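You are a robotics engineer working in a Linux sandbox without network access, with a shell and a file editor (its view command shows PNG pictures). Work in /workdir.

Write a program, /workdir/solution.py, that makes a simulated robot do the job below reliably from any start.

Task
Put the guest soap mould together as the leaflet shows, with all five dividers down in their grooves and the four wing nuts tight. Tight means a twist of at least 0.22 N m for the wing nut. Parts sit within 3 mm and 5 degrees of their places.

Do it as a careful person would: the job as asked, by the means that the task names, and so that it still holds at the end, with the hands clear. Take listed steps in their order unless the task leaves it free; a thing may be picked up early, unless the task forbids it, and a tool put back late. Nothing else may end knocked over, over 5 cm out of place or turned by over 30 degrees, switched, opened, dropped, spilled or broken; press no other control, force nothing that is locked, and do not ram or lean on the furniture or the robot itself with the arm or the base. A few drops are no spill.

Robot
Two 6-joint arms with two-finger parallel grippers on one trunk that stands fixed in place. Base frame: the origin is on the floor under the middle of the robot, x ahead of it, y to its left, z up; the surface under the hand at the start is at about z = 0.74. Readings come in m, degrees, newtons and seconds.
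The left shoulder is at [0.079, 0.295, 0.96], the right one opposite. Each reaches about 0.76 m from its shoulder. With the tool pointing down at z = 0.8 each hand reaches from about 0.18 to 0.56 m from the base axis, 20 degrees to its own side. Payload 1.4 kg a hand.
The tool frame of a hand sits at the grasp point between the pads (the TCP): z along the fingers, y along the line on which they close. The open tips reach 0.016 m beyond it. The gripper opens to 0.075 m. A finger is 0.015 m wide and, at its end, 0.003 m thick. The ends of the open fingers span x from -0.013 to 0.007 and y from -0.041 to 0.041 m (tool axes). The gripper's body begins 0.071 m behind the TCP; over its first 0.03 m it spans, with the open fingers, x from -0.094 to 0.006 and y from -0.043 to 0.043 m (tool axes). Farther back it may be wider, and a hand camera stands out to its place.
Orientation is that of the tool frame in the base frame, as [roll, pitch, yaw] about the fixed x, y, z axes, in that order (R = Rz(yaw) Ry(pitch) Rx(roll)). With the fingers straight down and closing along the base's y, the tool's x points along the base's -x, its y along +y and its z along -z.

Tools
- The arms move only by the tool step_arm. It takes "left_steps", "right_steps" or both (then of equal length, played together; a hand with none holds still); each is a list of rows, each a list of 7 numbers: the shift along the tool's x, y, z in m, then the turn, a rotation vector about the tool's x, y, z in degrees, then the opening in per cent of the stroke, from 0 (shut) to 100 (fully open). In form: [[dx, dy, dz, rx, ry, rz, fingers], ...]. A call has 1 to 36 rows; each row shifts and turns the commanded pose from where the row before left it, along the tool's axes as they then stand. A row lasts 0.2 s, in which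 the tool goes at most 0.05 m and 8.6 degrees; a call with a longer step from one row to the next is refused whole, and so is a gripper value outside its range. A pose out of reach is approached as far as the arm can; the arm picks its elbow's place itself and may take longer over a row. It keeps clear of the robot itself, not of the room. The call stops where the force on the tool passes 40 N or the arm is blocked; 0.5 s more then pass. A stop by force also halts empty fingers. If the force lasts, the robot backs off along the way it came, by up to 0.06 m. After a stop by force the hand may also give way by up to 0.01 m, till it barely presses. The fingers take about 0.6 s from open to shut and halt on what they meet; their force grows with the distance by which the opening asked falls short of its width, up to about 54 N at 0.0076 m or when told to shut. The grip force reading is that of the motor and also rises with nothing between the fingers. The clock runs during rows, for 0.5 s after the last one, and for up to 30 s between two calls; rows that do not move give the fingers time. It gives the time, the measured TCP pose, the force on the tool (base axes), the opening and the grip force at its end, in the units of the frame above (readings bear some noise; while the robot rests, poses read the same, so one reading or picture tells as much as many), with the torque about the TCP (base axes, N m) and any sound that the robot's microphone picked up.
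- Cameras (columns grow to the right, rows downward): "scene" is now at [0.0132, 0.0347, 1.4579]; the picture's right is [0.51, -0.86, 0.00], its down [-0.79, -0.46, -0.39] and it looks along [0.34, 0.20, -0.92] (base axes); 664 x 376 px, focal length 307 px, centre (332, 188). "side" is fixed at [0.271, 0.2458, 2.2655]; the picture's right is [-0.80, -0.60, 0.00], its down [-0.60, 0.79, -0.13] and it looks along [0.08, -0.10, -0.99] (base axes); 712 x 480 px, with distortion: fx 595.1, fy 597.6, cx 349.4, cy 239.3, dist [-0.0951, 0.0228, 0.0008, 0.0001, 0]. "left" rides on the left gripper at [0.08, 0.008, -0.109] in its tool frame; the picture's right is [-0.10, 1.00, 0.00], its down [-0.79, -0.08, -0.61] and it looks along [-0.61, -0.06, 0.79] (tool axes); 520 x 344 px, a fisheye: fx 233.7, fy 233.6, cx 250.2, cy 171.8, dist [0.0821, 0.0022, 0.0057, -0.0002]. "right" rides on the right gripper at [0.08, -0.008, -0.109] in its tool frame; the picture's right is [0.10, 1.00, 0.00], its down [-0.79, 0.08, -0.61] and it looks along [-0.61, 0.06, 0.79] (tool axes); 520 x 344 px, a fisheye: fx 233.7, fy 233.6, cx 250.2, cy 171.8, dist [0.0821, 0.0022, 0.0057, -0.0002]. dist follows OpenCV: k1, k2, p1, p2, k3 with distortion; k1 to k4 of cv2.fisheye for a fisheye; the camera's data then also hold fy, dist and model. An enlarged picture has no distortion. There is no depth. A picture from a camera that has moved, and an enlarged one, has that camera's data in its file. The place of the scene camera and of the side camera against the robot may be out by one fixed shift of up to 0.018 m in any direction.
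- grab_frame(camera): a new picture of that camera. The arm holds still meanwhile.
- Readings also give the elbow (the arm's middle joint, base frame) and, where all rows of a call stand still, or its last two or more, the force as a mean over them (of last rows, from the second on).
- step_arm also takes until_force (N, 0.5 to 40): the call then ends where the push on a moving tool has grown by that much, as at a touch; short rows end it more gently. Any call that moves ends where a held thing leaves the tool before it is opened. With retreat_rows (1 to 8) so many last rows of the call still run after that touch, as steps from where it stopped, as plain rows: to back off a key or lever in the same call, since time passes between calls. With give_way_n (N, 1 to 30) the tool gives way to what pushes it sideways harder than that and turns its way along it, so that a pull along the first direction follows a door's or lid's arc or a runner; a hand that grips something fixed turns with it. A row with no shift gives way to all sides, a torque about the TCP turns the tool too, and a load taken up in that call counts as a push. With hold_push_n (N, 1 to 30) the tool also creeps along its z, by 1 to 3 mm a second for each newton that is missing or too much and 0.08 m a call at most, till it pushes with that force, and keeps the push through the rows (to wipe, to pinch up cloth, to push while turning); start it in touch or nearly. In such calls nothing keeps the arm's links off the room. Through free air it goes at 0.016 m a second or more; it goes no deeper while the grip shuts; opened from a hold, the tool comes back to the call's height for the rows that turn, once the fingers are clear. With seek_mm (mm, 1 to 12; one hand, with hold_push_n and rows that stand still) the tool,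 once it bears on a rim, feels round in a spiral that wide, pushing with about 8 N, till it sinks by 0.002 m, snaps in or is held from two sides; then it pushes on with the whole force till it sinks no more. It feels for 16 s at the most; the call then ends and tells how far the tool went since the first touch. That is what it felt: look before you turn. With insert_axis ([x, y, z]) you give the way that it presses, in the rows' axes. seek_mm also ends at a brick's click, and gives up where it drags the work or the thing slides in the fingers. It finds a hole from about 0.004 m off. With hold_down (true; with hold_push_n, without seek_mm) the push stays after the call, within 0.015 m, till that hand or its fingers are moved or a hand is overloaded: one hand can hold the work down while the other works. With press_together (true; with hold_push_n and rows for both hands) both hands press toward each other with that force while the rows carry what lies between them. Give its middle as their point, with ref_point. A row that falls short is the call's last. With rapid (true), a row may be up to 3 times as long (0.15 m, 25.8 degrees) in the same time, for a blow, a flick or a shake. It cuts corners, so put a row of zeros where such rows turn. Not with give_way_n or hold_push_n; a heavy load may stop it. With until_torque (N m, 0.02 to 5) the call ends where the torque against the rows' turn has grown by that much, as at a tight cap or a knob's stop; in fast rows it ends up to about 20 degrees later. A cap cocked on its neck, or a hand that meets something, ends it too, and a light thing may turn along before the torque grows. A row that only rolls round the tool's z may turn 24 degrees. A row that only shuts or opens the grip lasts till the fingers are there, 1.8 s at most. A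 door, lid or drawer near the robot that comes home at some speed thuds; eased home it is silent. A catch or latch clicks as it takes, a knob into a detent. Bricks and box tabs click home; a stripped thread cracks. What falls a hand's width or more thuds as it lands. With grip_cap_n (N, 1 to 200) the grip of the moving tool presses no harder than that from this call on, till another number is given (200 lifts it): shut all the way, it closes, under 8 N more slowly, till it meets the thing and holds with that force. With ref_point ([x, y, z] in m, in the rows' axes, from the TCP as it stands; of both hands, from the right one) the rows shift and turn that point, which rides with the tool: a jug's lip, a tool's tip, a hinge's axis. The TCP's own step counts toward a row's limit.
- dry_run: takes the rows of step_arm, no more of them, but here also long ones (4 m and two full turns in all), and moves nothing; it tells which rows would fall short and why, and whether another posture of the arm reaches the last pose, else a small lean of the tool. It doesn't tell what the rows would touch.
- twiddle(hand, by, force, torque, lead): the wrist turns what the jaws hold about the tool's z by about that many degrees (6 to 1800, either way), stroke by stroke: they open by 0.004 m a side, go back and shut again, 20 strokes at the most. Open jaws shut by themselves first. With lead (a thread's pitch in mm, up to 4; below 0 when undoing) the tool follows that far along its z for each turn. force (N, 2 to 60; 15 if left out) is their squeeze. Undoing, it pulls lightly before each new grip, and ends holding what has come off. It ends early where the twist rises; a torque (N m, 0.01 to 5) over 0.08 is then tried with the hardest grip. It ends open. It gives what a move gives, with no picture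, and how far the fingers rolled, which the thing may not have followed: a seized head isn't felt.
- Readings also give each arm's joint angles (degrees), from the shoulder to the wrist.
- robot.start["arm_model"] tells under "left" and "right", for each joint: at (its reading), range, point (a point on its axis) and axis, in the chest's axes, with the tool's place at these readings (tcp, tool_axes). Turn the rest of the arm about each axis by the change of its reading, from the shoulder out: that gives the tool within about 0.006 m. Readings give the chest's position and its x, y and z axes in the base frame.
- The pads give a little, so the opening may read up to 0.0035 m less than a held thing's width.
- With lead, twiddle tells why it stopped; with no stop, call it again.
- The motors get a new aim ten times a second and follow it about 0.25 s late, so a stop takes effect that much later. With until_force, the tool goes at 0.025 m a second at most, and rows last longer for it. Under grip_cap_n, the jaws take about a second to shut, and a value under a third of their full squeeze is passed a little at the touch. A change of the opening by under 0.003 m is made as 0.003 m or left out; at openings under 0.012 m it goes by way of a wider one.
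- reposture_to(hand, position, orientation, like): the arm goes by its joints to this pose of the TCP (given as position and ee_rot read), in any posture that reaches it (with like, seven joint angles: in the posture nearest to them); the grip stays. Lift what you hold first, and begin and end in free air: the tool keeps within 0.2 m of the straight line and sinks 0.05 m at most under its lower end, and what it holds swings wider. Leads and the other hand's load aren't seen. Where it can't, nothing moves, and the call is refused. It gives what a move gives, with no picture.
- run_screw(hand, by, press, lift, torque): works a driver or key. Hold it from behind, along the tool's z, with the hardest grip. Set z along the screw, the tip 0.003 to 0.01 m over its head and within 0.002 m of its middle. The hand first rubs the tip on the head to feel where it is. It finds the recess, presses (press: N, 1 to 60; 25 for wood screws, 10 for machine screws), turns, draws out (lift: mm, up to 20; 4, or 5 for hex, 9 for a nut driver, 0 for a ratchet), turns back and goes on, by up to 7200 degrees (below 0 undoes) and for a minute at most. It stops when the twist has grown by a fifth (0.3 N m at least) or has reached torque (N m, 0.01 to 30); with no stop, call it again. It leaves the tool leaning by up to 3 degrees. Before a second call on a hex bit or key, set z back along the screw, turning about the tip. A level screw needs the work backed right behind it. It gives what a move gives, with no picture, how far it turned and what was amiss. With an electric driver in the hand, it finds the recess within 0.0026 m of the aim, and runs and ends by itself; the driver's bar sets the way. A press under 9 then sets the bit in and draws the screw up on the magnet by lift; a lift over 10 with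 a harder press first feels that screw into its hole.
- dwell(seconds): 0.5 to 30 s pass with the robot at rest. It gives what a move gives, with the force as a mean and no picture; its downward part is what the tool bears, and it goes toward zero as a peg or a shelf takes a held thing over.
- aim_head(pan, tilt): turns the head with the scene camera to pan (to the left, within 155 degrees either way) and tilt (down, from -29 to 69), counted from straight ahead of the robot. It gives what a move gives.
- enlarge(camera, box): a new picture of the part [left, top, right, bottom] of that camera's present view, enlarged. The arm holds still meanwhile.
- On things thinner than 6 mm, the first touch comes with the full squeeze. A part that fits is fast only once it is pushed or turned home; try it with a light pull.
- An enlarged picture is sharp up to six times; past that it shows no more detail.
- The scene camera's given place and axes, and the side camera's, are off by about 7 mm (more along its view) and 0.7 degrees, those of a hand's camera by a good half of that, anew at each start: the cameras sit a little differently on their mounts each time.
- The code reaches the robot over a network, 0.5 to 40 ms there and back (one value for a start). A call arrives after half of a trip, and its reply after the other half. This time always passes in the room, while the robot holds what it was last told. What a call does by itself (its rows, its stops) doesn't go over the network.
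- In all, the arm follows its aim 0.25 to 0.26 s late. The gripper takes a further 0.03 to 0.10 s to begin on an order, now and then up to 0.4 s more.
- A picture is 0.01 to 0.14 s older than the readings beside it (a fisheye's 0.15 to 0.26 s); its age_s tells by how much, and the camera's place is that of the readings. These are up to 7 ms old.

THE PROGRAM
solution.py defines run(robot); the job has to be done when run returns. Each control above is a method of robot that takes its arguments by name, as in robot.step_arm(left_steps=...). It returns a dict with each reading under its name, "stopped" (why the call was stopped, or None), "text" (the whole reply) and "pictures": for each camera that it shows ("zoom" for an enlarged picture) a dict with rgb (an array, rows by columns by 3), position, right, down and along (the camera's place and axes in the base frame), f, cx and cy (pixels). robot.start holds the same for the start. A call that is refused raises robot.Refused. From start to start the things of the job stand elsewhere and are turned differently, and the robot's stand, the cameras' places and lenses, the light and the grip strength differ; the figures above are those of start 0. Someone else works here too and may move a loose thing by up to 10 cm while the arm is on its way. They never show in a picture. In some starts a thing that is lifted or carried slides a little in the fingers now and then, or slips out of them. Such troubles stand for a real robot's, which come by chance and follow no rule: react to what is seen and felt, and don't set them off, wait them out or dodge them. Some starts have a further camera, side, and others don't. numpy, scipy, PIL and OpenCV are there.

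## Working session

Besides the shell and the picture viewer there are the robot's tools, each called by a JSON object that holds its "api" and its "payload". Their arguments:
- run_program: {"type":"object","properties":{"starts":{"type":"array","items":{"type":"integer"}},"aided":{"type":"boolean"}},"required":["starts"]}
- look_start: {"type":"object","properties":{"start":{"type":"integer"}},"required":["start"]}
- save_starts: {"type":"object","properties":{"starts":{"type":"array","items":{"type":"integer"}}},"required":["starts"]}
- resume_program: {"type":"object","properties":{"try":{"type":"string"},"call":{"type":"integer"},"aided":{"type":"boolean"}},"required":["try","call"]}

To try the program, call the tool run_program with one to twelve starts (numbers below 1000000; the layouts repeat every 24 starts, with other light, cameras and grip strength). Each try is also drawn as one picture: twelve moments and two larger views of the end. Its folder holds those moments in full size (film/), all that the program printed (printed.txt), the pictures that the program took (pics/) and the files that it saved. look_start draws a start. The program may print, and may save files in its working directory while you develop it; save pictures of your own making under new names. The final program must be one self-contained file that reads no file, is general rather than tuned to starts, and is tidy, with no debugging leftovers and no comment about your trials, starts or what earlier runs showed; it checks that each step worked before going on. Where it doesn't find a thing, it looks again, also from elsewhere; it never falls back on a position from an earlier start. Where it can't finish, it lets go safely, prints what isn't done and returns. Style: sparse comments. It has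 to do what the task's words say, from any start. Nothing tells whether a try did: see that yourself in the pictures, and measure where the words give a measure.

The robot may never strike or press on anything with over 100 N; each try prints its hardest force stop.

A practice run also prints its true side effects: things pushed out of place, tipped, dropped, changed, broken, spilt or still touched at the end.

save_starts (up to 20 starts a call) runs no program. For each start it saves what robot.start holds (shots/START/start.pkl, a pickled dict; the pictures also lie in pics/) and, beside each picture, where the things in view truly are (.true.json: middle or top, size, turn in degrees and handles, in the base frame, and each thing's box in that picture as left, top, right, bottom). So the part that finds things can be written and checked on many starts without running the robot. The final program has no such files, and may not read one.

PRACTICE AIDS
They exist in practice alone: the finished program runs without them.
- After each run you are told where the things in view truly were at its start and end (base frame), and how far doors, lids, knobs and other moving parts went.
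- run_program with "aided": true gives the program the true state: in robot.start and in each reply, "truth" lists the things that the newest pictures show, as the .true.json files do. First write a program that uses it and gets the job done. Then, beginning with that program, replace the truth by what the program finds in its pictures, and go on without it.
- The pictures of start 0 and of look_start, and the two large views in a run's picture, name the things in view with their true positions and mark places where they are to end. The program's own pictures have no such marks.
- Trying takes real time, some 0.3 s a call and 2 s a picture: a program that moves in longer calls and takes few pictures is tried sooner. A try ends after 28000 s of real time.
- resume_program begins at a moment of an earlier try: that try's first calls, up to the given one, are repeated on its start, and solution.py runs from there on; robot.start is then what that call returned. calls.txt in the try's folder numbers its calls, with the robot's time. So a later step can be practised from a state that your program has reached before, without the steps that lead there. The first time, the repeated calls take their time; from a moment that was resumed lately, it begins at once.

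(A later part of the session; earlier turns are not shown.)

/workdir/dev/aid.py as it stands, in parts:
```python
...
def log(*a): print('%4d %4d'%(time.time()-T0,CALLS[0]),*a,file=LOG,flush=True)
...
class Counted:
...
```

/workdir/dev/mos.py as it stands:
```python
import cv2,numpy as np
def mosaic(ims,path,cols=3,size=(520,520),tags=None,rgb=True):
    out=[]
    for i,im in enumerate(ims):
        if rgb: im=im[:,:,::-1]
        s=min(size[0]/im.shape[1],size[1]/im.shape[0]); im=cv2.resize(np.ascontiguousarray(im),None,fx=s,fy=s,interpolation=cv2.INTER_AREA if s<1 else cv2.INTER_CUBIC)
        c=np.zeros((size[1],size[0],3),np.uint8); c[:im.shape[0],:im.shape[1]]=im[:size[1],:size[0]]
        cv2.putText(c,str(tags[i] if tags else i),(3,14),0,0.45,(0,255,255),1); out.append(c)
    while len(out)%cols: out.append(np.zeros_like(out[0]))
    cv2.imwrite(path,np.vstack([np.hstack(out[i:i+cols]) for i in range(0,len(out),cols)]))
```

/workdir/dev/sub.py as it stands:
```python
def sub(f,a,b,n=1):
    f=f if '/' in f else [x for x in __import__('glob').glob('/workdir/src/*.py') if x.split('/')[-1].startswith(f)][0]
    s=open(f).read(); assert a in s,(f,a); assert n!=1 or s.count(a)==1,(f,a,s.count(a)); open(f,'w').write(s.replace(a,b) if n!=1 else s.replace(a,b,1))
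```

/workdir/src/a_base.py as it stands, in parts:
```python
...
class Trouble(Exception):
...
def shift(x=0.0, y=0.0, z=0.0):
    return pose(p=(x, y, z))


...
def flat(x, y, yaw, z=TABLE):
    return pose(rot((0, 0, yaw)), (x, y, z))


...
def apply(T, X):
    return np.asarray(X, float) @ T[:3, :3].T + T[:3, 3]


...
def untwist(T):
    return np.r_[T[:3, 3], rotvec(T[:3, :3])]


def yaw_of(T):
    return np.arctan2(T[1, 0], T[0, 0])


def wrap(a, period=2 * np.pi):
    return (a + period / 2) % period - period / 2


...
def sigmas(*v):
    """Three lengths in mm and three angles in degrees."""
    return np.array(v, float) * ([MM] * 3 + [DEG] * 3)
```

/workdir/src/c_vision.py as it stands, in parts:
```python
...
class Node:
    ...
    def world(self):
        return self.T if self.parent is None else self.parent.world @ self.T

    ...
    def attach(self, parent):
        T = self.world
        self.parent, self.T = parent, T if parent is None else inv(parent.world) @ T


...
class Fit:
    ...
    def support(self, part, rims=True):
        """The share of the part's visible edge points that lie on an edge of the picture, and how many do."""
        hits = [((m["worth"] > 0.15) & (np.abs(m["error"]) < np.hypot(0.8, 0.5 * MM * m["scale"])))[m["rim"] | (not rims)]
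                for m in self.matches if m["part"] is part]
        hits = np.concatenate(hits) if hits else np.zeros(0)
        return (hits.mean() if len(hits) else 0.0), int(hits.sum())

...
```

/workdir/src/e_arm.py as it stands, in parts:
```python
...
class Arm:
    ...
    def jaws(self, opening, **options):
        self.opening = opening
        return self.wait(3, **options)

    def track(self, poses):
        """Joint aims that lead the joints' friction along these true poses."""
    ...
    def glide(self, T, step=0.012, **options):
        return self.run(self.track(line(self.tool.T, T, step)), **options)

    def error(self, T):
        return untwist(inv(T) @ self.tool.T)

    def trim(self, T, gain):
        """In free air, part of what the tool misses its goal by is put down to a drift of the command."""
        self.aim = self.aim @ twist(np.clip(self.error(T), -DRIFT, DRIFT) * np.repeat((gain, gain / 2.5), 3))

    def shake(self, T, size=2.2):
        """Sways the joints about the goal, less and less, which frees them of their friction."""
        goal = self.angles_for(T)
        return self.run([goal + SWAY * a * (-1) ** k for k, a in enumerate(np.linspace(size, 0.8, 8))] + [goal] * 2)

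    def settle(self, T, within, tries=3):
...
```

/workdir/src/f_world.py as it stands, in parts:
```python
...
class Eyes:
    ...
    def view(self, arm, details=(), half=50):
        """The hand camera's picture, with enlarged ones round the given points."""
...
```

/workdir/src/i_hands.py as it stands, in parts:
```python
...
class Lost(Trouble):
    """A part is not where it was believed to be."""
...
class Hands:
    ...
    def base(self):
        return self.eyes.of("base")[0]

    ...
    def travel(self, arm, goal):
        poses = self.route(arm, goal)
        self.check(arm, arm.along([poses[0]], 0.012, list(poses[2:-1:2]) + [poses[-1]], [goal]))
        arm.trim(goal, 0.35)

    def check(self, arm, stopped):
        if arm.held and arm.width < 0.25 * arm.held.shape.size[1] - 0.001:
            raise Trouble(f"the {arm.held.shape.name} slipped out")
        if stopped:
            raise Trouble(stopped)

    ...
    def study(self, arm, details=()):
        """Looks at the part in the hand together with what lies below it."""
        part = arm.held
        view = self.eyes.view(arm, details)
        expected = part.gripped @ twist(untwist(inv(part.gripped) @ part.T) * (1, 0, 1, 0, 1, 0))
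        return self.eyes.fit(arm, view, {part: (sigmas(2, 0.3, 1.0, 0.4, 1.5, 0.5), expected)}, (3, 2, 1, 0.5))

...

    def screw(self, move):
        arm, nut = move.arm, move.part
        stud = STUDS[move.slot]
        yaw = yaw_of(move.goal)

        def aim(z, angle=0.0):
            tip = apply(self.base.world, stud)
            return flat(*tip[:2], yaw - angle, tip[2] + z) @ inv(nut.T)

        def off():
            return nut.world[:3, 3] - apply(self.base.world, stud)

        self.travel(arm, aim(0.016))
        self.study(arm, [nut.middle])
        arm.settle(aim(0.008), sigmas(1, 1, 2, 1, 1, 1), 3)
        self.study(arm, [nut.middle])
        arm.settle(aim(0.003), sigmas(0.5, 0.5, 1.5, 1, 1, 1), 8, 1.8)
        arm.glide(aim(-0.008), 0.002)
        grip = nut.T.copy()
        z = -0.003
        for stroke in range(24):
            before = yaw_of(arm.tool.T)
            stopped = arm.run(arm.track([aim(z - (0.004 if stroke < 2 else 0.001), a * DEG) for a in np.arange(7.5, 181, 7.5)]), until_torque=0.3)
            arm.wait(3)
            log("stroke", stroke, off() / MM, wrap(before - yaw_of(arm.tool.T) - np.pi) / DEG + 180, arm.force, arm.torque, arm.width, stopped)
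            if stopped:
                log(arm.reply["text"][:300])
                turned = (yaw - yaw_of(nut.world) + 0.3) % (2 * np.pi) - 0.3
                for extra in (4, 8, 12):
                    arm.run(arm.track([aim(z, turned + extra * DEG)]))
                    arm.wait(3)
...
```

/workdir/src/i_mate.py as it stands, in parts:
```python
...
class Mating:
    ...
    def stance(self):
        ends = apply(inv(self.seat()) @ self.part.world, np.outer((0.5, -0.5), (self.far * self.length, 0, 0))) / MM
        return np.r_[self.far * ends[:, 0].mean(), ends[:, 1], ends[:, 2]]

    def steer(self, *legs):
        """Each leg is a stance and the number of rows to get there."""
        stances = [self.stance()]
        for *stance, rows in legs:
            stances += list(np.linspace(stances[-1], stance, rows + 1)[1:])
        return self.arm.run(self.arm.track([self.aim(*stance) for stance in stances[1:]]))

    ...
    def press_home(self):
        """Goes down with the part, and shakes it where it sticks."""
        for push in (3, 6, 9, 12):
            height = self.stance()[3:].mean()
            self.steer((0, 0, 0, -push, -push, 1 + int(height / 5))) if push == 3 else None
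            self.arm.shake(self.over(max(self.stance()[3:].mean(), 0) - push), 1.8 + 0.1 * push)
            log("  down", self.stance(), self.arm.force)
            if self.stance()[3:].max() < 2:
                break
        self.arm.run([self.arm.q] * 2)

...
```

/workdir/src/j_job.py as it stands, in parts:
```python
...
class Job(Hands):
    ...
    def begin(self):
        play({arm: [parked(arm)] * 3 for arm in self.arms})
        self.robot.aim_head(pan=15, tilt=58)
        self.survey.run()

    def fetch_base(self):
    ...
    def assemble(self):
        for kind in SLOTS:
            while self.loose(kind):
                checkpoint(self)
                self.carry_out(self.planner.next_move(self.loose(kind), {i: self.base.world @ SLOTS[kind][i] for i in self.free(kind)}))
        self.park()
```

View /workdir/start0/pics/000_scene.png

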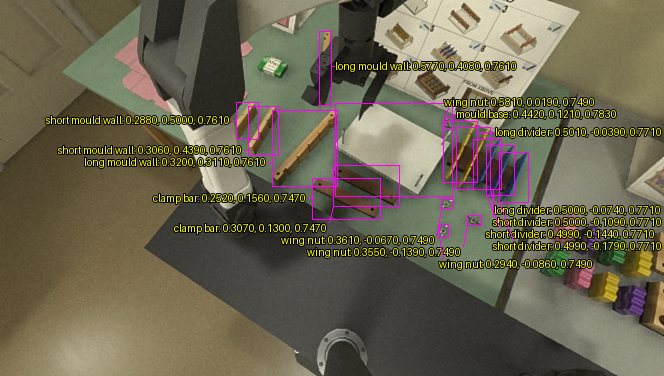

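```bash
cd /workdir; python3 - <<'E'
exec(open('/workdir/dev/sub.py').read())
s=open('src/i_hands.py').read()
s=s[:s.index('    def screw(self, move):')]+'''    def screw(self, move):
        arm, nut = move.arm, move.part
        thread = Threading(self.eyes, move)
        self.travel(arm, thread.aim(14))
        for attempt in range(5):
            arm.shake(thread.aim(12))
            arm.trim(thread.aim(12), 0.7)
            self.study(arm, [nut.middle])
            if thread.start(attempt):
                break
            self.check(arm, arm.run(arm.track([thread.aim(14, a) for a in range(180, -1, -6)])))
        else:
            raise Trouble("the wing nut does not take on its stud")
        nut.slot = move.slot
        for _ in range(26):
            thread.regrip()
            if thread.stroke():
                break
        thread.release()
        arm.glide(shift(z=0.04) @ arm.tool.T, 0.008)
        fit = self.eyes.fit(arm, self.eyes.view(arm, [nut.middle]), {nut: sigmas(0.3, 0.3, 2, 0.5, 0.5, 8)})
        log("  placed nut", untwist(inv(nut.nominal) @ nut.T) / U, fit.support(nut))
'''
open('src/i_hands.py','w').write(s)
sub('i_m','''        for push in (3, 6, 9, 12):
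            height = self.stance()[3:].mean()
            self.steer((0, 0, 0, -push, -push, 1 + int(height / 5))) if push == 3 else None
''','''        self.steer((0, 0, 0, -3, -3, 1 + int(abs(self.stance()[3:].mean()) / 5)))
        for push in (3, 6, 9, 12):
''')
open('src/i_nut.py','w').write('''

class Threading:
    """Starts a held nut on its stud and runs it down. Heights are in mm over the stud's tip, angles in degrees clockwise."""

    TIGHT = 0.42

    def __init__(self, eyes, move):
        self.eyes, self.arm, self.nut, self.base = eyes, move.arm, move.part, eyes.of("base")[0]
        self.stud, self.yaw = STUDS[move.slot], yaw_of(move.goal)
        self.grip = inv(GRASPS["nut"].poses[move.grasp]) @ shift(z=-1.5 * MM)
        self.height, self.strokes = -3.5, 0

    def aim(self, z, angle=0.0, aside=(0, 0), grip=None):
        tip = apply(self.base.world, self.stud) + np.r_[aside, z] * MM
        return flat(*tip[:2], self.yaw - angle * DEG, tip[2]) @ inv(self.nut.T if grip is None else grip)

    def place(self):
        return (self.nut.world[:3, 3] - apply(self.base.world, self.stud)) / MM

    def angle(self):
        return wrap(self.yaw - yaw_of(self.nut.world) - np.pi / 2) / DEG + 90

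    def say(self, tag):
        log("  ", tag, self.place(), "%.1f" % self.angle(), self.arm.force, self.arm.torque, self.arm.width)

    def start(self, attempt):
        """Feels for the stud's tip, makes half a turn, and tells by a light pull whether the thread has taken."""
        arm = self.arm
        arm.glide(self.aim(4), 0.003)
        arm.settle(self.aim(4), sigmas(0.8, 0.8, 2, 1, 1, 1), 4)
        self.say("above")
        arm.glide(self.aim(-7), 0.002)
        self.say("pressed")
        radii = np.r_[np.linspace(0.5, 2.5 + 0.5 * attempt, 24), np.linspace(2.5, 0, 6)]
        arm.run(arm.track([self.aim(-7, 0, r * np.array([np.cos(0.7 * k), np.sin(0.7 * k)])) for k, r in enumerate(radii)]))
        self.say("spiral")
        arm.run(arm.track([self.aim(-9, a) for a in range(6, 181, 6)]))
        self.say("turned")
        before = self.place()[2]
        arm.run(arm.track([self.aim(before + z, 180) for z in (3, 6, 9, 9)]))
        self.say("pulled")
        if self.place()[2] > before + 5.5:
            return False
        arm.run(arm.track([self.aim(self.height, 180)] * 2))
        return True

    def release(self):
        nut, arm = self.nut, self.arm
        self.height = max(self.height - 0.5, -ENTRY["nut"] / MM)
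        arm.held = None
        nut.attach(self.base)
        nut.nominal = nut.T = flat(*self.stud[:2], yaw_of(nut.T) + np.pi, STUD_TOP + self.height * MM)
        arm.jaws(0.054)

    def regrip(self):
        nut, arm = self.nut, self.arm
        self.release()
        start = self.angle()
        arm.run(arm.track([self.aim(self.height, start + a, grip=self.grip) for a in np.linspace(157.5, 0, 8)]), rapid=True)
        goal = self.aim(self.height, start, grip=self.grip)
        arm.trim(goal, 0.3)
        if self.strokes % 4 == 0:
            self.eyes.fit(arm, self.eyes.view(arm, [nut.middle]))
            goal = self.aim(self.height, start, grip=self.grip)
        e = arm.error(goal)
        arm.settle(goal, sigmas(2.5, 2.5, 1.5, 2.5, 2.5, 4), 2)
        log("   back", e / U, arm.error(goal) / U)
        arm.jaws(0)
        nut.attach(arm.tool)
        nut.T[1, 3] = 0
        arm.held = nut
        if not 0.009 < arm.width < 0.018:
            raise Lost("the wing nut is not on its stud")

    def stroke(self):
        """Turns the nut on by half a turn; tells whether it came tight."""
        arm, z = self.arm, self.height - 0.5
        self.strokes += 1
        while self.angle() < 170:
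            stopped = arm.run(arm.track([self.aim(z, a) for a in np.linspace(self.angle(), 180, 2 + int((180 - self.angle()) / 7.8))[1:]]), until_torque=0.25)
            self.say("stroke %d" % self.strokes)
            if not stopped:
                break
            log(arm.reply["text"][:150])
            start = self.angle()
            for extra in np.arange(2, 31, 2):
                arm.run(arm.track([self.aim(z, start + extra)] * 3))
                self.say("  extra %d" % extra)
                if arm.torque[2] > self.TIGHT:
                    arm.run([arm.q] * 2)
                    self.say("  eased")
                    return True
        return False
''')
E
cat > solution.py <<'E'
exec(open('/workdir/dev/aid.py').read())
def run(robot):
    try:
        job=Job(Counted(robot)); job.begin(); job.fetch_base(); job.assemble()
    except Exception: log(traceback.format_exc())
E
python3 -c "exec(open('/workdir/dev/lib.py').read())"
```

```text
(no output)
```

{"api": "run_program", "payload": {"starts": [0,2,4,8]}}

```text
start 0: the program ran to its end; ended at 75 s after 31 calls; force stops 0; side effects: none; picture: runs/027_start0/film.png
truly, at the start (base frame, m): mould base middle [0.442, 0.121, 0.783], turned -95.0 degrees; long mould wall middle [0.577, 0.408, 0.761], turned 26.0 degrees; short mould wall middle [0.306, 0.439, 0.761], turned -172.0 degrees; clamp bar middle [0.252, 0.156, 0.747], turned -87.0 degrees; long mould wall middle [0.32, 0.311, 0.761], turned 173.0 degrees; short mould wall middle [0.288, 0.5, 0.761], turned 3.0 degrees; clamp bar middle [0.307, 0.13, 0.747], turned -89.0 degrees; long divider middle [0.501, -0.039, 0.771], turned -1.0 degrees; long divider middle [0.5, -0.074, 0.771], turned -1.0 degrees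; short divider middle [0.5, -0.109, 0.771], turned -1.0 degrees; short divider middle [0.499, -0.144, 0.771], turned -1.0 degrees; short divider middle [0.499, -0.179, 0.771], turned -1.0 degrees; wing nut middle [0.361, -0.067, 0.749], turned 155.0 degrees; wing nut middle [0.355, -0.139, 0.749], turned -99.0 degrees; wing nut middle [0.581, 0.019, 0.749], turned -132.0 degrees; wing nut middle [0.294, -0.086, 0.749], turned -4.0 degrees
truly, at the end (base frame, m): mould base middle [0.442, 0.121, 0.783], turned -95.0 degrees; long mould wall middle [0.577, 0.408, 0.761], turned 26.0 degrees; short mould wall middle [0.306, 0.439, 0.761], turned -172.0 degrees; clamp bar middle [0.281, 0.171, 0.759], turned -71.0 degrees; long mould wall middle [0.32, 0.311, 0.761], turned 173.0 degrees; short mould wall middle [0.288, 0.5, 0.761], turned 3.0 degrees; clamp bar middle [0.307, 0.13, 0.747], turned -89.0 degrees; long divider middle [0.501, -0.039, 0.771], turned -1.0 degrees; long divider middle [0.5, -0.074, 0.771], turned -1.0 degrees; short divider middle [0.5, -0.109, 0.771], turned -1.0 degrees; short divider middle [0.499, -0.144, 0.771], turned -1.0 degrees; short divider middle [0.499, -0.179, 0.771], turned -1.0 degrees; wing nut middle [0.361, -0.067, 0.749], turned 155.0 degrees; wing nut middle [0.355, -0.139, 0.749], turned -99.0 degrees; wing nut middle [0.581, 0.019, 0.749], turned -132.0 degrees; wing nut middle [0.294, -0.086, 0.749], turned -4.0 degrees

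start 2: the program ran to its end; ended at 395 s after 197 calls; force stops 0; side effects: gm long0 is still touched; picture: runs/027_start2/film.png
truly, at the start (base frame, m): mould base middle [0.484, 0.087, 0.783], turned 82.0 degrees; long mould wall middle [0.449, 0.258, 0.761], turned -177.0 degrees; short mould wall middle [0.371, 0.422, 0.761], turned 168.0 degrees; clamp bar middle [0.243, -0.068, 0.747], turned -93.0 degrees; long mould wall middle [0.42, 0.322, 0.761], turned 170.0 degrees; short mould wall middle [0.212, 0.289, 0.761], turned -86.0 degrees; clamp bar middle [0.313, 0.113, 0.747], turned -101.0 degrees; long divider middle [0.436, -0.12, 0.771], turned 23.0 degrees; long divider middle [0.449, -0.153, 0.771], turned 23.0 degrees; short divider middle [0.463, -0.185, 0.771], turned 23.0 degrees; short divider middle [0.477, -0.217, 0.771], turned 23.0 degrees; short divider middle [0.49, -0.249, 0.771], turned 23.0 degrees; wing nut middle [0.363, -0.241, 0.749], turned 96.0 degrees; wing nut middle [0.32, -0.106, 0.749], turned 104.0 degrees; wing nut middle [0.305, -0.159, 0.749], turned -120.0 degrees; wing nut middle [0.261, -0.24, 0.749], turned -97.0 degrees
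truly, at the end (base frame, m): mould base middle [0.395, 0.069, 0.783], turned 85.0 degrees; long mould wall middle [0.467, 0.063, 0.781], turned 85.0 degrees; short mould wall middle [0.403, 0.161, 0.781], turned 174.0 degrees; clamp bar middle [0.243, -0.068, 0.747], turned -93.0 degrees; long mould wall middle [0.323, 0.077, 0.781], turned -95.0 degrees; short mould wall middle [0.387, -0.021, 0.781], turned -6.0 degrees; clamp bar middle [0.26, 0.193, 0.747], turned 75.0 degrees; long divider middle [0.375, 0.067, 0.845], turned 85.0 degrees; long divider middle [0.449, -0.153, 0.771], turned 23.0 degrees; short divider middle [0.463, -0.185, 0.771], turned 23.0 degrees; short divider middle [0.477, -0.217, 0.771], turned 23.0 degrees; short divider middle [0.49, -0.249, 0.771], turned 23.0 degrees; wing nut middle [0.363, -0.241, 0.749], turned 96.0 degrees; wing nut middle [0.32, -0.106, 0.749], turned 104.0 degrees; wing nut middle [0.305, -0.159, 0.749], turned -120.0 degrees; wing nut middle [0.261, -0.24, 0.749], turned -97.0 degrees

start 4: the program ran to its end; ended at 569 s after 288 calls; force stops 0; side effects: gm long0 is still touched; picture: runs/027_start4/film.png
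truly, at the start (base frame, m): mould base middle [0.436, 0.146, 0.783], turned -90.0 degrees; long mould wall middle [0.434, 0.305, 0.761], turned -176.0 degrees; short mould wall middle [0.381, 0.431, 0.761], turned -179.0 degrees; clamp bar middle [0.231, 0.109, 0.747], turned -83.0 degrees; long mould wall middle [0.43, 0.368, 0.761], turned 171.0 degrees; short mould wall middle [0.237, 0.297, 0.761], turned -50.0 degrees; clamp bar middle [0.3, 0.135, 0.747], turned -95.0 degrees; long divider middle [0.496, -0.048, 0.771], turned -12.0 degrees; long divider middle [0.488, -0.082, 0.771], turned -12.0 degrees; short divider middle [0.481, -0.117, 0.771], turned -12.0 degrees; short divider middle [0.474, -0.151, 0.771], turned -12.0 degrees; short divider middle [0.467, -0.185, 0.771], turned -12.0 degrees; wing nut middle [0.233, -0.114, 0.749], turned -91.0 degrees; wing nut middle [0.363, -0.106, 0.749], turned 141.0 degrees; wing nut middle [0.567, 0.007, 0.749], turned 149.0 degrees; wing nut middle [0.331, -0.011, 0.749], turned -87.0 degrees
truly, at the end (base frame, m): mould base middle [0.322, 0.13, 0.783], turned -87.0 degrees; long mould wall middle [0.394, 0.135, 0.781], turned 93.0 degrees; short mould wall middle [0.318, 0.222, 0.781], turned -177.0 degrees; clamp bar middle [0.282, 0.504, 0.747], turned 0.0 degrees; long mould wall middle [0.25, 0.127, 0.781], turned -87.0 degrees; short mould wall middle [0.327, 0.04, 0.781], turned 3.0 degrees; clamp bar middle [0.301, -0.124, 0.747], turned -75.0 degrees; long divider middle [0.345, 0.127, 0.848], turned 93.0 degrees; long divider middle [0.302, 0.136, 0.806], turned 94.0 degrees; short divider middle [0.481, -0.117, 0.771], turned -12.0 degrees; short divider middle [0.474, -0.152, 0.771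], turned -12.0 degrees; short divider middle [0.467, -0.186, 0.771], turned -12.0 degrees; wing nut middle [0.233, -0.114, 0.749], turned -91.0 degrees; wing nut middle [0.363, -0.106, 0.749], turned 141.0 degrees; wing nut middle [0.567, 0.007, 0.749], turned 149.0 degrees; wing nut middle [0.347, -0.048, 0.749], turned 1.0 degrees

start 8: the program ran to its end; ended at 1402 s after 699 calls; force stops 0; side effects: gm nut2 is still touched; picture: runs/027_start8/film.png
truly, at the start (base frame, m): mould base middle [0.576, 0.012, 0.783], turned -88.0 degrees; long mould wall middle [0.554, 0.212, 0.761], turned -179.0 degrees; short mould wall middle [0.342, 0.342, 0.761], turned -81.0 degrees; clamp bar middle [0.348, 0.036, 0.747], turned -88.0 degrees; long mould wall middle [0.538, 0.265, 0.761], turned 180.0 degrees; short mould wall middle [0.52, 0.366, 0.761], turned -117.0 degrees; clamp bar middle [0.428, 0.02, 0.747], turned -88.0 degrees; long divider middle [0.578, -0.149, 0.771], turned 2.0 degrees; long divider middle [0.579, -0.184, 0.771], turned 2.0 degrees; short divider middle [0.581, -0.219, 0.771], turned 2.0 degrees; short divider middle [0.582, -0.254, 0.771], turned 2.0 degrees; short divider middle [0.584, -0.289, 0.771], turned 2.0 degrees; wing nut middle [0.354, -0.263, 0.749], turned -68.0 degrees; wing nut middle [0.427, -0.261, 0.749], turned 31.0 degrees; wing nut middle [0.459, -0.158, 0.749], turned -93.0 degrees; wing nut middle [0.351, -0.15, 0.749], turned -91.0 degrees
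truly, at the end (base frame, m): mould base middle [0.388, 0.026, 0.783], turned -91.0 degrees; long mould wall middle [0.461, 0.025, 0.781], turned 89.0 degrees; short mould wall middle [0.387, -0.065, 0.781], turned -1.0 degrees; clamp bar middle [0.386, -0.082, 0.809], turned -1.0 degrees; long mould wall middle [0.316, 0.028, 0.781], turned -91.0 degrees; short mould wall middle [0.39, 0.117, 0.781], turned 179.0 degrees; clamp bar middle [0.39, 0.133, 0.809], turned -1.0 degrees; long divider middle [0.41, 0.026, 0.785], turned 89.0 degrees; long divider middle [0.367, 0.027, 0.785], turned 89.0 degrees; short divider middle [0.388, -0.017, 0.785], turned -1.0 degrees; short divider middle [0.389, 0.07, 0.785], turned -1.0 degrees; short divider middle [0.389, 0.026, 0.785], turned -1.0 degrees; wing nut middle [0.459, -0.084, 0.826], turned -109.0 degrees; wing nut middle [0.315, -0.081, 0.826], turned 82.0 degrees; wing nut middle [0.458, -0.163, 0.768], turned -93.0 degrees; wing nut middle [0.462, 0.132, 0.826], turned 20.0 degrees
```

```bash
cd /workdir; for d in runs/027*; do echo $d; grep -E "MOVE|placed|!|Trouble|Lost|Error" $d/log.txt | cut -c1-130; done
```

```text
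runs/027_start0
 111   21 MOVE bar RELAY l c3.6 dx10 l-10
 141   31   ! step_arm stopped in row 6 (left hand): the held thing left the tool; the commanded pose is now the measured one []
    raise Trouble(f"the {arm.held.shape.name} slipped out")
<run_path>.Trouble: the clamp bar slipped out
runs/027_start2
 116   21 MOVE bar RELAY l c3.2 dx10 l-10
 213   61 MOVE long>0 l c0.0 dx0 l-10
 274   85   placed long [-0.24 -0.2  -0.31  0.05  0.41  0.13] (np.float64(0.8032786885245902), 147)
 274   85 MOVE long>1 l c1.4 dx0 l15
 320  106   placed long [ 0.59  0.48 -0.22 -0.02  0.36 -0.17] (np.float64(0.8494623655913979), 158)
 321  106 MOVE short>1 l c0.0 dx12 l-10
 374  126   placed short [-0.14  0.58 -1.28  0.1   0.17 -0.08] (np.float64(0.7662337662337663), 59)
 374  126 MOVE short>0 l c4.1 dx12 l-10 tip-20
 438  147   placed short [-0.02  0.58 -0.02  0.46  0.35  0.05] (np.float64(0.9213483146067416), 82)
 439  147 MOVE yellow>1 r c0.0 dx14 l-10
    raise Trouble(f"the {part.shape.name} does not go in")
<run_path>.Trouble: the long divider does not go in
runs/027_start4
 116   21 MOVE short RELAY l c3.4 dx-12 l0
 165   37 MOVE bar RELAY l c3.5 dx10 l-10
 195   52 MOVE bar RELAY l c3.8 dx10 l-10
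 227   68 MOVE nut RELAY l c3.2 dx0 l-12
 336  123 MOVE long>0 l c0.0 dx0 l-10
 379  144   placed long [-0.29 -0.05 -0.25 -0.2   0.24  0.15] (np.float64(0.850828729281768), 154)
 379  144 MOVE long>1 l c1.7 dx0 l15
 429  165   placed long [ 0.34 -0.22 -0.5   0.25  0.57 -0.2 ] (np.float64(0.8617021276595744), 162)
 429  165 MOVE short>1 l c0.0 dx12 l-10
 488  185   placed short [-0.36  0.84 -0.43 -0.11  0.02 -0.32] (np.float64(0.782051282051282), 61)
 489  185 MOVE short>0 l c0.1 dx12 l-10
 597  206   placed short [-0.08  0.28  0.23  0.89  0.23 -0.19] (np.float64(0.9157894736842105), 87)
 597  206 MOVE yellow>1 r c0.1 dx14 l-10
 792  246   placed yellow [-0.3  -0.35 -0.25  0.47 -0.23  1.08] (np.float64(0.777027027027027), 115)
 793  246 MOVE yellow>0 r c0.4 dx14 l-18
    raise Trouble(f"the {part.shape.name} does not go in")
<run_path>.Trouble: the long divider does not go in
runs/027_start8
 114   21 MOVE bar RELAY l c4.4 dx10 l-10
 155   37 MOVE bar RELAY l c4.6 dx10 l-10
 341  125 MOVE long>0 l c0.2 dx18 l-10
 387  147   placed long [-0.03 -0.13  0.12 -0.03  0.13  0.27] (np.float64(0.8177083333333334), 157)
 389  147 MOVE long RELAY l c3.3 dx0 l-10
 423  162 MOVE long>1 l c0.0 dx0 l-10
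 479  185   placed long [ 0.99  0.72 -0.4   0.14 -0.13 -0.02] (np.float64(0.7707317073170732), 158)
 480  185 MOVE short>1 l c0.0 dx12 l-10
 572  205   placed short [-0.32  0.51 -0.1   0.01  0.12  0.15] (np.float64(0.7014925373134329), 47)
 572  205 MOVE short>0 l c0.2 dx12 l-18
 665  225   placed short [0.06 0.05 0.1  0.23 0.36 0.24] (np.float64(0.9302325581395349), 80)
 666  225 MOVE yellow>1 r c0.3 dx14 l-18
 777  247   placed yellow [-0.04 -0.77 -0.53  0.56  0.32  0.23] (np.float64(0.8319327731092437), 99)
 777  247 MOVE yellow>0 r c0.5 dx26 l-18
 874  268   placed yellow [-0.   -0.22 -0.9   0.29  0.03  0.44] (np.float64(0.8629032258064516), 107)
 874  268 MOVE blue>0 r c1.3 dx0 l-18
1110  304   placed blue [-0.53  0.06 -0.4   0.06  0.21 -0.13] (np.float64(0.8), 64)
1111  304 MOVE blue>1 r c1.1 dx0 l-18
1208  324   placed blue [-0.53  0.37 -0.43  0.05 -0.34 -0.03] (np.float64(0.6875), 55)
1208  324 MOVE blue>2 r c1.6 dx44 l-18
1297  344   placed blue [ 0.02  0.78 -0.91 -0.14 -0.05 -0.16] (np.float64(0.8823529411764706), 60)
1297  344 MOVE bar>1 l c0.0 dx0 l-10
1374  367   placed bar [ 0.06  0.35  0.48 -0.06 -0.67 -0.26] (np.float64(0.9823008849557522), 111)
1374  367 MOVE bar>0 l c0.3 dx0 l-18
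1452  390   placed bar [-0.1   0.32  0.74 -0.04 -0.68 -0.15] (np.float64(0.9912280701754386), 113)
1453  390 MOVE nut>1 r c0.7 dx0 l-12
1914  472   ! step_arm stopped in row 9 (right hand): the torque grew by the amount asked; the commanded pose is now the measured 
1970  490   placed nut [-0.05  0.78 -0.8  -0.36 -0.03 10.8 ] (np.float64(0.45714285714285713), 96)
1970  490 MOVE nut>0 r c0.7 dx0 l-12
2433  570   ! step_arm stopped in row 8 (right hand): the torque grew by the amount asked; the commanded pose is now the measured 
2492  588   placed nut [ 0.01  0.   -0.12 -0.01  0.01 10.81] (np.float64(0.3698630136986301), 54)
2493  588 MOVE nut>2 l c1.0 dx0 l-20
2907  669   ! step_arm stopped in row 8 (left hand): the torque grew by the amount asked; the commanded pose is now the measured o
2957  688   placed nut [-0.03  0.13 -0.61 -0.02  0.05  6.41] (np.float64(0.41363636363636364), 91)
2959  688 MOVE nut RELAY r c4.3 dx12 l0
    raise Trouble(f"the {arm.held.shape.name} slipped out")
<run_path>.Trouble: the wing nut slipped out
```

```bash
cd /workdir; sed -n '/MOVE/,$p' runs/027_start0/log.txt | grep -v "^ *File\|^    [a-z]" | cut -c1-170; echo; sed -n '/MOVE yellow/,$p' runs/027_start2/log.txt | grep -v "^ *File\|^    [a-z]" | cut -c1-170
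```

```text
 111   21 MOVE bar RELAY l c3.6 dx10 l-10
 129   23   . fit4 l [ 0.9  2.7 -0.3  0.2  0.8 -0.1] ba:0.84/118 ba:0.88/118 ba:0.86/74 ye:0.58/29
 130   24    reach [ 1.78 -2.27  0.54  0.13  0.25 -0.26] [ 1.78 -2.27  0.54  0.13  0.25 -0.26] [0.5 0.5 1.3]
 132   26   . fit5 l [-0.1 -0.2 -0.5 -0.1  0.2  0.1] ba:1.00/72 ba:0.86/112 ba:0.92/69 ye:0.67/32
 135   28    reach [ 2.04 -1.67  0.54  0.24  0.52 -0.05] [-0.04  0.51  0.61  0.09  0.13 -0.1 ] [-0.4 -0.1 -0.8]
 137   29 took bar [-0.04  0.    0.61  0.    0.13 -0.  ] width 0.029 54.0
 141   31   ! step_arm stopped in row 6 (left hand): the held thing left the tool; the commanded pose is now the measured one []
 141   31 Traceback (most recent call last):
                                          ~~~~~~~~~~~~~~^^
    ~~~~~~~~~~~~~~^^^^^^^^^^^^^^^^^^^^^^^^^^^^^^^^^^^^^^^^^^^^^^^^^^^^^^^^^^^^^^^^^^^^^^^^^^^^^^^^^^^^^
    ~~~~~~~~~~~~~^^^^^^
    ~~~~~~~~~~~^^^^^^^^^^^^^^^^^^^^^^^^^^^^^^^^^^^^^^^^^^^^^^^
    ~~~~~~~~~~^^^^^^^^^^^^^^^^^^^^^^^^^^^^^^^^^^^^^^^^^^^^^^^^^^^^^^^^^^^^^^^^^^^^^^^^^^^^^^
<run_path>.Trouble: the clamp bar slipped out


 439  147 MOVE yellow>1 r c0.0 dx14 l-10
 456  153   . fit27 r [15.5  4.5 -3.8  1.3  2.7  4.4] ba:0.74/114 lo:0.70/111 lo:0.89/175 sh:0.47/15 sh:0.86/60 ba:0.86/38 ba:0.99/146 ra:0.95/52 ye:0.84/114 ye:0.78/101 
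 462  155   . fit28 r [ 2.3  1.5  1.5 -0.4  0.1  0.2] ba:0.95/62 lo:0.74/152 lo:0.94/118 sh:0.45/29 sh:0.88/70 ba:0.53/39 ba:0.98/143
 469  157   . fit29 r [-0.8  1.5 -2.9 -0.  -0.5  0.1] ba:0.98/84 lo:0.74/173 lo:0.83/115 sh:0.53/40 sh:0.91/86 ra:0.88/45 ye:0.88/149 ye:0.84/127 bl:0.84/64 bl:0.79/22 bl
 473  159   . fit30 r [-2.4 -0.8  0.4  0.3 -0.   0. ] ba:0.84/52 lo:0.75/126 lo:0.73/140 sh:0.83/58 ba:0.11/2 ra:0.87/71 ye:0.78/127 ye:0.77/56 bl:0.68/78 bl:0.69/65 bl:0
 475  160    reach [ 0.48  0.83  0.33  0.04 -0.02 -0.13] [ 0.48  0.83  0.33  0.04 -0.02 -0.13] [0.2 0.5 1.7]
 478  162   . fit31 r [ 0.1  0.1 -0.4  0.1 -0.  -0.1] ba:0.82/54 lo:0.72/126 lo:0.73/129 sh:0.58/47 sh:0.86/60 ra:0.88/58 ye:0.80/123 ye:0.78/79 bl:0.76/94 bl:0.77/71 bl:
 481  163    reach [ 0.05  0.76  0.61 -0.18  0.02 -0.  ] [ 0.05  0.76  0.61 -0.18  0.02 -0.  ] [0.4 0.6 0.7]
 484  164 took yellow [ 0.05  0.    0.61 -0.    0.02 -0.  ] width 0.0021 52.9
 504  169   . fit32 r [ 1.  -1.   1.3 -0.1  0.2  0. ] lo:0.81/167 lo:0.73/162 sh:0.39/11 sh:0.70/83 ba:0.98/55 ba:1.00/116 ye:0.88/91
 504  169   .    held change [ 1.34  0.13  0.13  0.26  0.46 -0.03] sd [0.38 0.18 0.96 0.15 0.47 0.16] 0.88/91
 527  170   lowered [ 7.7  -1.62 -2.01 39.95 37.89] [1.4 2.9 0.9]
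 542  175   . fit33 r [ 0.4  0.2  0.6  0.   0.1 -0. ] lo:0.77/154 lo:0.71/160 sh:0.38/11 sh:0.76/93 ba:0.96/54 ba:1.00/116 ye:0.88/90
 542  175   .    held change [ 0.09  0.01  0.05 -0.   -0.12  0.01] sd [0.38 0.18 0.96 0.15 0.49 0.16] 0.88/90
 568  176   lowered [ 7.07 -2.72 -2.53 39.03 37.91] [1.8 2.2 0.5]
 584  181   . fit34 r [-0.2  0.1 -0.1 -0.   0.  -0. ] lo:0.76/152 lo:0.73/165 sh:0.37/11 sh:0.75/87 ba:0.98/54 ba:1.00/119 ye:0.88/88
 584  181   .    held change [ 0.2  -0.    0.02 -0.   -0.35 -0.01] sd [0.37 0.18 0.97 0.15 0.63 0.16] 0.88/88
 609  182   lowered [ 6.73 -2.07 -2.37 39.63 38.4 ] [2.3 1.6 1.7]
 623  183   swept [ 5.34 -2.21 -2.21 39.28 37.45] [1.6 1.7 0.9]
 638  188   . fit35 r [ 0.3 -0.3  0.   0.   0.1  0. ] lo:0.78/156 lo:0.74/166 sh:0.39/11 sh:0.72/88 ba:0.98/55 ba:1.00/120 ye:0.89/89
 638  188   .    held change [ 0.09  0.01  0.04  0.01 -0.07  0.  ] sd [0.39 0.18 0.96 0.15 0.64 0.16] 0.89/89
 662  189   lowered [ 8.06 -1.61 -1.42 39.41 37.52] [-0.7 -0.6 -0.1]
 677  194   . fit36 r [-0.  -0.   0.1 -0.   0.   0. ] lo:0.79/157 lo:0.71/160 sh:0.43/12 sh:0.76/96 ba:0.96/54 ba:1.00/118 ye:0.89/91
 677  194   .    held change [-0.04  0.    0.1   0.01  0.18  0.02] sd [0.38 0.18 0.95 0.15 0.47 0.16] 0.89/91
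 697  195   lowered [ 8.3  -0.97 -1.17 39.64 37.63] [2.1 2.7 0.4]
 702  197 Traceback (most recent call last):
                                                            ~~~~~~~~~~~~^^
    ~~~~~~~~~~~~~~^^^^^^^^^^^^^^^^^^^^^^^^^^^^^^^^^^^^^^^^^^^^^^^^^^^^^^^^^^^^^^^^^^^^^^^^^^^^^^^^^^^^^^^^^^^^^^^^^^^^^^^^^^
    ~~~~~~~~~~~^^^^^^
<run_path>.Trouble: the long divider does not go in
```

```bash
cd /workdir; sed -n '/MOVE nut>1/,/MOVE nut>0/p' runs/027_start8/log.txt | grep -v "^ *File\|^    [a-z]\|fit" | cut -c1-130;  sed -n '/MOVE nut RELAY/,$p' runs/027_start8/log.txt | grep -v "^ *File\|^    [a-z]" | cut -c1-170; grep -i -A3 "nut" runs/027_start8/printed.txt | head -20
```

```text
1453  390 MOVE nut>1 r c0.7 dx0 l-12
1479  395    reach [ 2.74  0.35  0.8  -0.15  0.75 -0.14] [ 2.74  0.35  0.8  -0.15  0.75 -0.14] [-0.9  0.3  1.2]
1486  399    reach [-1.59  0.05  0.24 -0.2   0.03 -0.1 ] [-1.59  0.05  0.24 -0.2   0.03 -0.1 ] [0.9 0.2 0.7]
1489  400 took nut [-1.59  0.    0.24 -0.    0.03 -0.  ] width 0.0139 49.6
1510  405   .    held change [-0.03 -0.01  0.47 -0.05  0.34 -0.35] sd [0.5  0.08 0.5  0.3  0.48 0.19] 0.91/179
1528  409    above [-0.34 -0.55  3.47] -0.1 [-0.1  0.4 -0.3] [-0.03  0.01 -0.03] 0.0139
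1533  410    pressed [ 0.5  -0.32 -3.71] 0.2 [ 0.  -0.3  0.1] [0.03 0.05 0.03] 0.0139
1559  411    spiral [ 0.69 -0.47 -4.94] 0.1 [ 1.8 -0.8  0.9] [ 0.05 -0.03  0.01] 0.0139
1583  412    turned [ 1.43  0.13 -6.19] 179.6 [-0.3 -0.1  0.2] [-0.07  0.05  0.04] 0.0139
1588  413    pulled [-0.06 -0.06 -5.2 ] 179.9 [ 0.3 -0.7 -8.4] [-0.08  0.07  0.05] 0.0139
1601  419    back [ 0.87 -1.37 -1.09  0.17 -0.11 -0.37] [ 0.87 -1.37 -1.09  0.17 -0.11 -0.37]
1627  421    stroke 1 [ 0.73  0.51 -5.29] 180.2 [-2.3  0.  -1.3] [ 0.02 -0.03  0.09] 0.0136
1633  423    back [ 0.84 -0.33 -0.56  0.04 -0.01  0.11] [ 0.84 -0.33 -0.56  0.04 -0.01  0.11]
1656  425    stroke 2 [ 1.05  0.38 -5.27] 180.0 [-2.6 -1.  -0.2] [0.03 0.   0.07] 0.0136
1662  428    back [ 0.36 -1.65 -1.55 -0.01 -0.02  0.27] [-0.4  -0.6  -0.71  0.29 -0.04  0.06]
1682  430    stroke 3 [ 1.18 -0.38 -5.78] 179.9 [-1.6 -0.1 -0.9] [-0.08 -0.02  0.08] 0.0136
1687  432    back [ 0.39 -0.41 -0.93  0.   -0.02  0.3 ] [ 0.39 -0.41 -0.93  0.   -0.02  0.3 ]
1705  434    stroke 4 [ 0.82  0.72 -6.08] 179.8 [-2.   0.4  0. ] [-0.07  0.11  0.02] 0.0136
1712  439    back [ 0.79 -0.41  0.81  0.03 -0.07 -0.14] [ 0.79 -0.41  0.81  0.03 -0.07 -0.14]
1731  441    stroke 5 [ 0.8   0.82 -6.77] 179.9 [-0.7 -0.3  0.2] [-0.05  0.08  0.07] 0.0139
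1735  443    back [ 0.12 -0.49 -0.27  0.11  0.05  0.2 ] [ 0.12 -0.49 -0.27  0.11  0.05  0.2 ]
1753  445    stroke 6 [ 0.45  0.52 -7.23] 180.1 [-1.8  0.1 -1.1] [-0.11  0.1   0.04] 0.0136
1756  447    back [-0.35 -0.29  0.16  0.13  0.05  0.04] [-0.35 -0.29  0.16  0.13  0.05  0.04]
1781  449    stroke 7 [ 0.2   1.1  -7.45] 179.8 [-2.4  0.1 -1.1] [0.   0.   0.02] 0.0136
1785  451    back [-0.33 -0.08 -0.03  0.06 -0.1   0.13] [-0.33 -0.08 -0.03  0.06 -0.1   0.13]
1810  453    stroke 8 [ 0.19  1.16 -8.01] 180.2 [-0.8 -0.1 -0.5] [-0.08  0.05  0.06] 0.0136
1817  458    back [ 0.66 -1.13 -1.06  0.15  0.14 -0.07] [ 0.66 -1.13 -1.06  0.15  0.14 -0.07]
1841  460    stroke 9 [-0.44  0.81 -8.82] 180.3 [-2.3 -0.8 -0.3] [ 0.1  -0.11  0.07] 0.0134
1845  462    back [-1.04  0.28 -1.42 -0.1   0.08 -0.1 ] [-1.04  0.28 -1.42 -0.1   0.08 -0.1 ]
1870  464    stroke 10 [-0.43  1.52 -8.74] 179.9 [-1.8  0.5 -0.4] [ 0.01 -0.1   0.1 ] 0.0128
1875  466    back [-0.61 -0.68 -0.46  0.13  0.07  0.24] [-0.61 -0.68 -0.46  0.13  0.07  0.24]
1897  468    stroke 11 [-0.75  1.95 -9.86] 180.0 [-2.5 -0.5  0.5] [ 0.   -0.04  0.03] 0.0128
1901  470    back [-0.26  0.37 -0.76 -0.06  0.06  0.03] [-0.26  0.37 -0.76 -0.06  0.06  0.03]
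1914  472   ! step_arm stopped in row 9 (right hand): the torque grew by the amount asked; the commanded pose is now the measured 
1914  472    stroke 12 [-2.13 -0.21 -9.51] 50.4 [ 0.3 -0.5  0.4] [ 0.01 -0.01 -0.04] 0.0128
1914  472 clock: 955.5
left_position: [0.1202, 0.5058, 1.0153]
left_ee_rot: [179.7, -2.2, -106.4]
left_force: [-0.6, -0.9, 0.5]
left_torque: [-0.03, 0.0, -0.01]
1918  473      extra 2 [-1.59 -0.55 -9.53] 51.2 [-3.08 -1.55  1.52] [ 0.02 -0.01  0.14] 0.0128
1921  474      extra 4 [-1.6  -0.71 -9.74] 52.5 [0.74 1.16 2.67] [-0.06 -0.06  0.19] 0.0128
1926  475      extra 6 [-1.44 -0.81 -9.77] 54.2 [0.62 0.25 3.01] [0.02 0.05 0.23] 0.013
1932  476      extra 8 [-1.74 -1.07 -9.88] 56.4 [1.33 0.88 1.89] [0.01 0.   0.23] 0.013
1937  477      extra 10 [-1.73 -1.06 -9.96] 58.1 [0.62 0.54 1.81] [0.02 0.   0.25] 0.013
1941  478      extra 12 [-1.86 -1.05 -9.96] 60.0 [0.45 0.39 1.46] [ 0.01 -0.05  0.29] 0.013
1945  479      extra 14 [-1.69 -1.28 -9.94] 61.8 [0.3  0.23 2.67] [ 0.04 -0.11  0.29] 0.013
1948  480      extra 16 [-1.76 -1.29 -9.78] 64.0 [0.28 0.31 1.47] [0.04 0.01 0.3 ] 0.013
1952  481      extra 18 [-1.58 -0.96 -9.72] 65.7 [-0.21 -0.25  0.83] [0.05 0.05 0.34] 0.013
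1955  482      extra 20 [-1.54 -0.89 -9.75] 67.6 [-1.9  -1.77  1.42] [0.02 0.03 0.37] 0.013
1958  483      extra 22 [-1.56 -0.91 -9.66] 69.2 [-1.61 -0.65  0.19] [-0.01 -0.05  0.41] 0.013
1961  484      extra 24 [-1.63 -1.13 -9.65] 71.5 [-1.   -0.51  0.92] [-0.01  0.04  0.45] 0.013
1964  485      eased [-2.02 -0.79 -9.69] 71.0 [-0.1 -0.5  0.7] [ 0.07 -0.07  0.15] 0.013
1970  490   placed nut [-0.05  0.78 -0.8  -0.36 -0.03 10.8 ] (np.float64(0.45714285714285713), 96)
1970  490 checkpoint
1970  490 MOVE nut>0 r c0.7 dx0 l-12
2959  688 MOVE nut RELAY r c4.3 dx12 l0
2972  692   . fit99 r [ 0.7 -0.7 -0.4  0.   0.1 -0.1] sh:0.74/23 ba:0.96/124 ra:0.93/102 nu:0.93/28 nu:0.73/160 nu:0.51/79
2973  692   . fit100 r [ 0. -0. -0. -0.  0. -0.] sh:0.50/25 ba:0.96/123 ra:0.93/102 nu:0.97/29 nu:0.74/167 nu:0.52/80
2975  693    reach [-0.23 -1.5   1.62  0.19 -0.28 -0.56] [-0.23 -1.5   1.62  0.19 -0.28 -0.56] [0.7 0.5 0. ]
2978  696   . fit101 r [ 0.4 -0.1  0.1  0.  -0.1 -0.1] sh:0.71/27 ba:0.94/96 ra:0.95/112 nu:0.75/158 nu:0.47/74
2979  696   . fit102 r [ 0.  0. -0.  0. -0. -0.] sh:0.53/30 ba:0.94/96 ra:0.94/111 nu:0.75/154 nu:0.46/73
2980  697    reach [ 0.99 -0.57 -0.65 -0.14 -0.   -0.31] [ 0.99 -0.57 -0.65 -0.14 -0.   -0.31] [-0.5  0.2  0.9]
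2982  698 took nut [ 0.99 -0.   -0.65 -0.   -0.   -0.  ] width 0.0026 49.9
2984  699 Traceback (most recent call last):
                                                            ~~~~~~~~~~~~^^
    ~~~~~~~~~~~~~~^^^^^^^^^^^^^^^^^^^^^^^^^^^^^^^^^^^^^^^^^^^^^^^^^^^^^^^^^^^^^^^^^^^^^^^^^^^^^^^^^^^^^^^^^^^^^^^^^^^^^^^^^^
    ~~~~~~~~~^^^^^^
    ~~~~~~~~~~^^^^^^^^^^^^^^^^^^^^^^^^^^^^^^^^^^^^^^^^^^^^^^^^^^^
<run_path>.Trouble: the wing nut slipped out
```

View /workdir/runs/027_start2/fit033.jpg

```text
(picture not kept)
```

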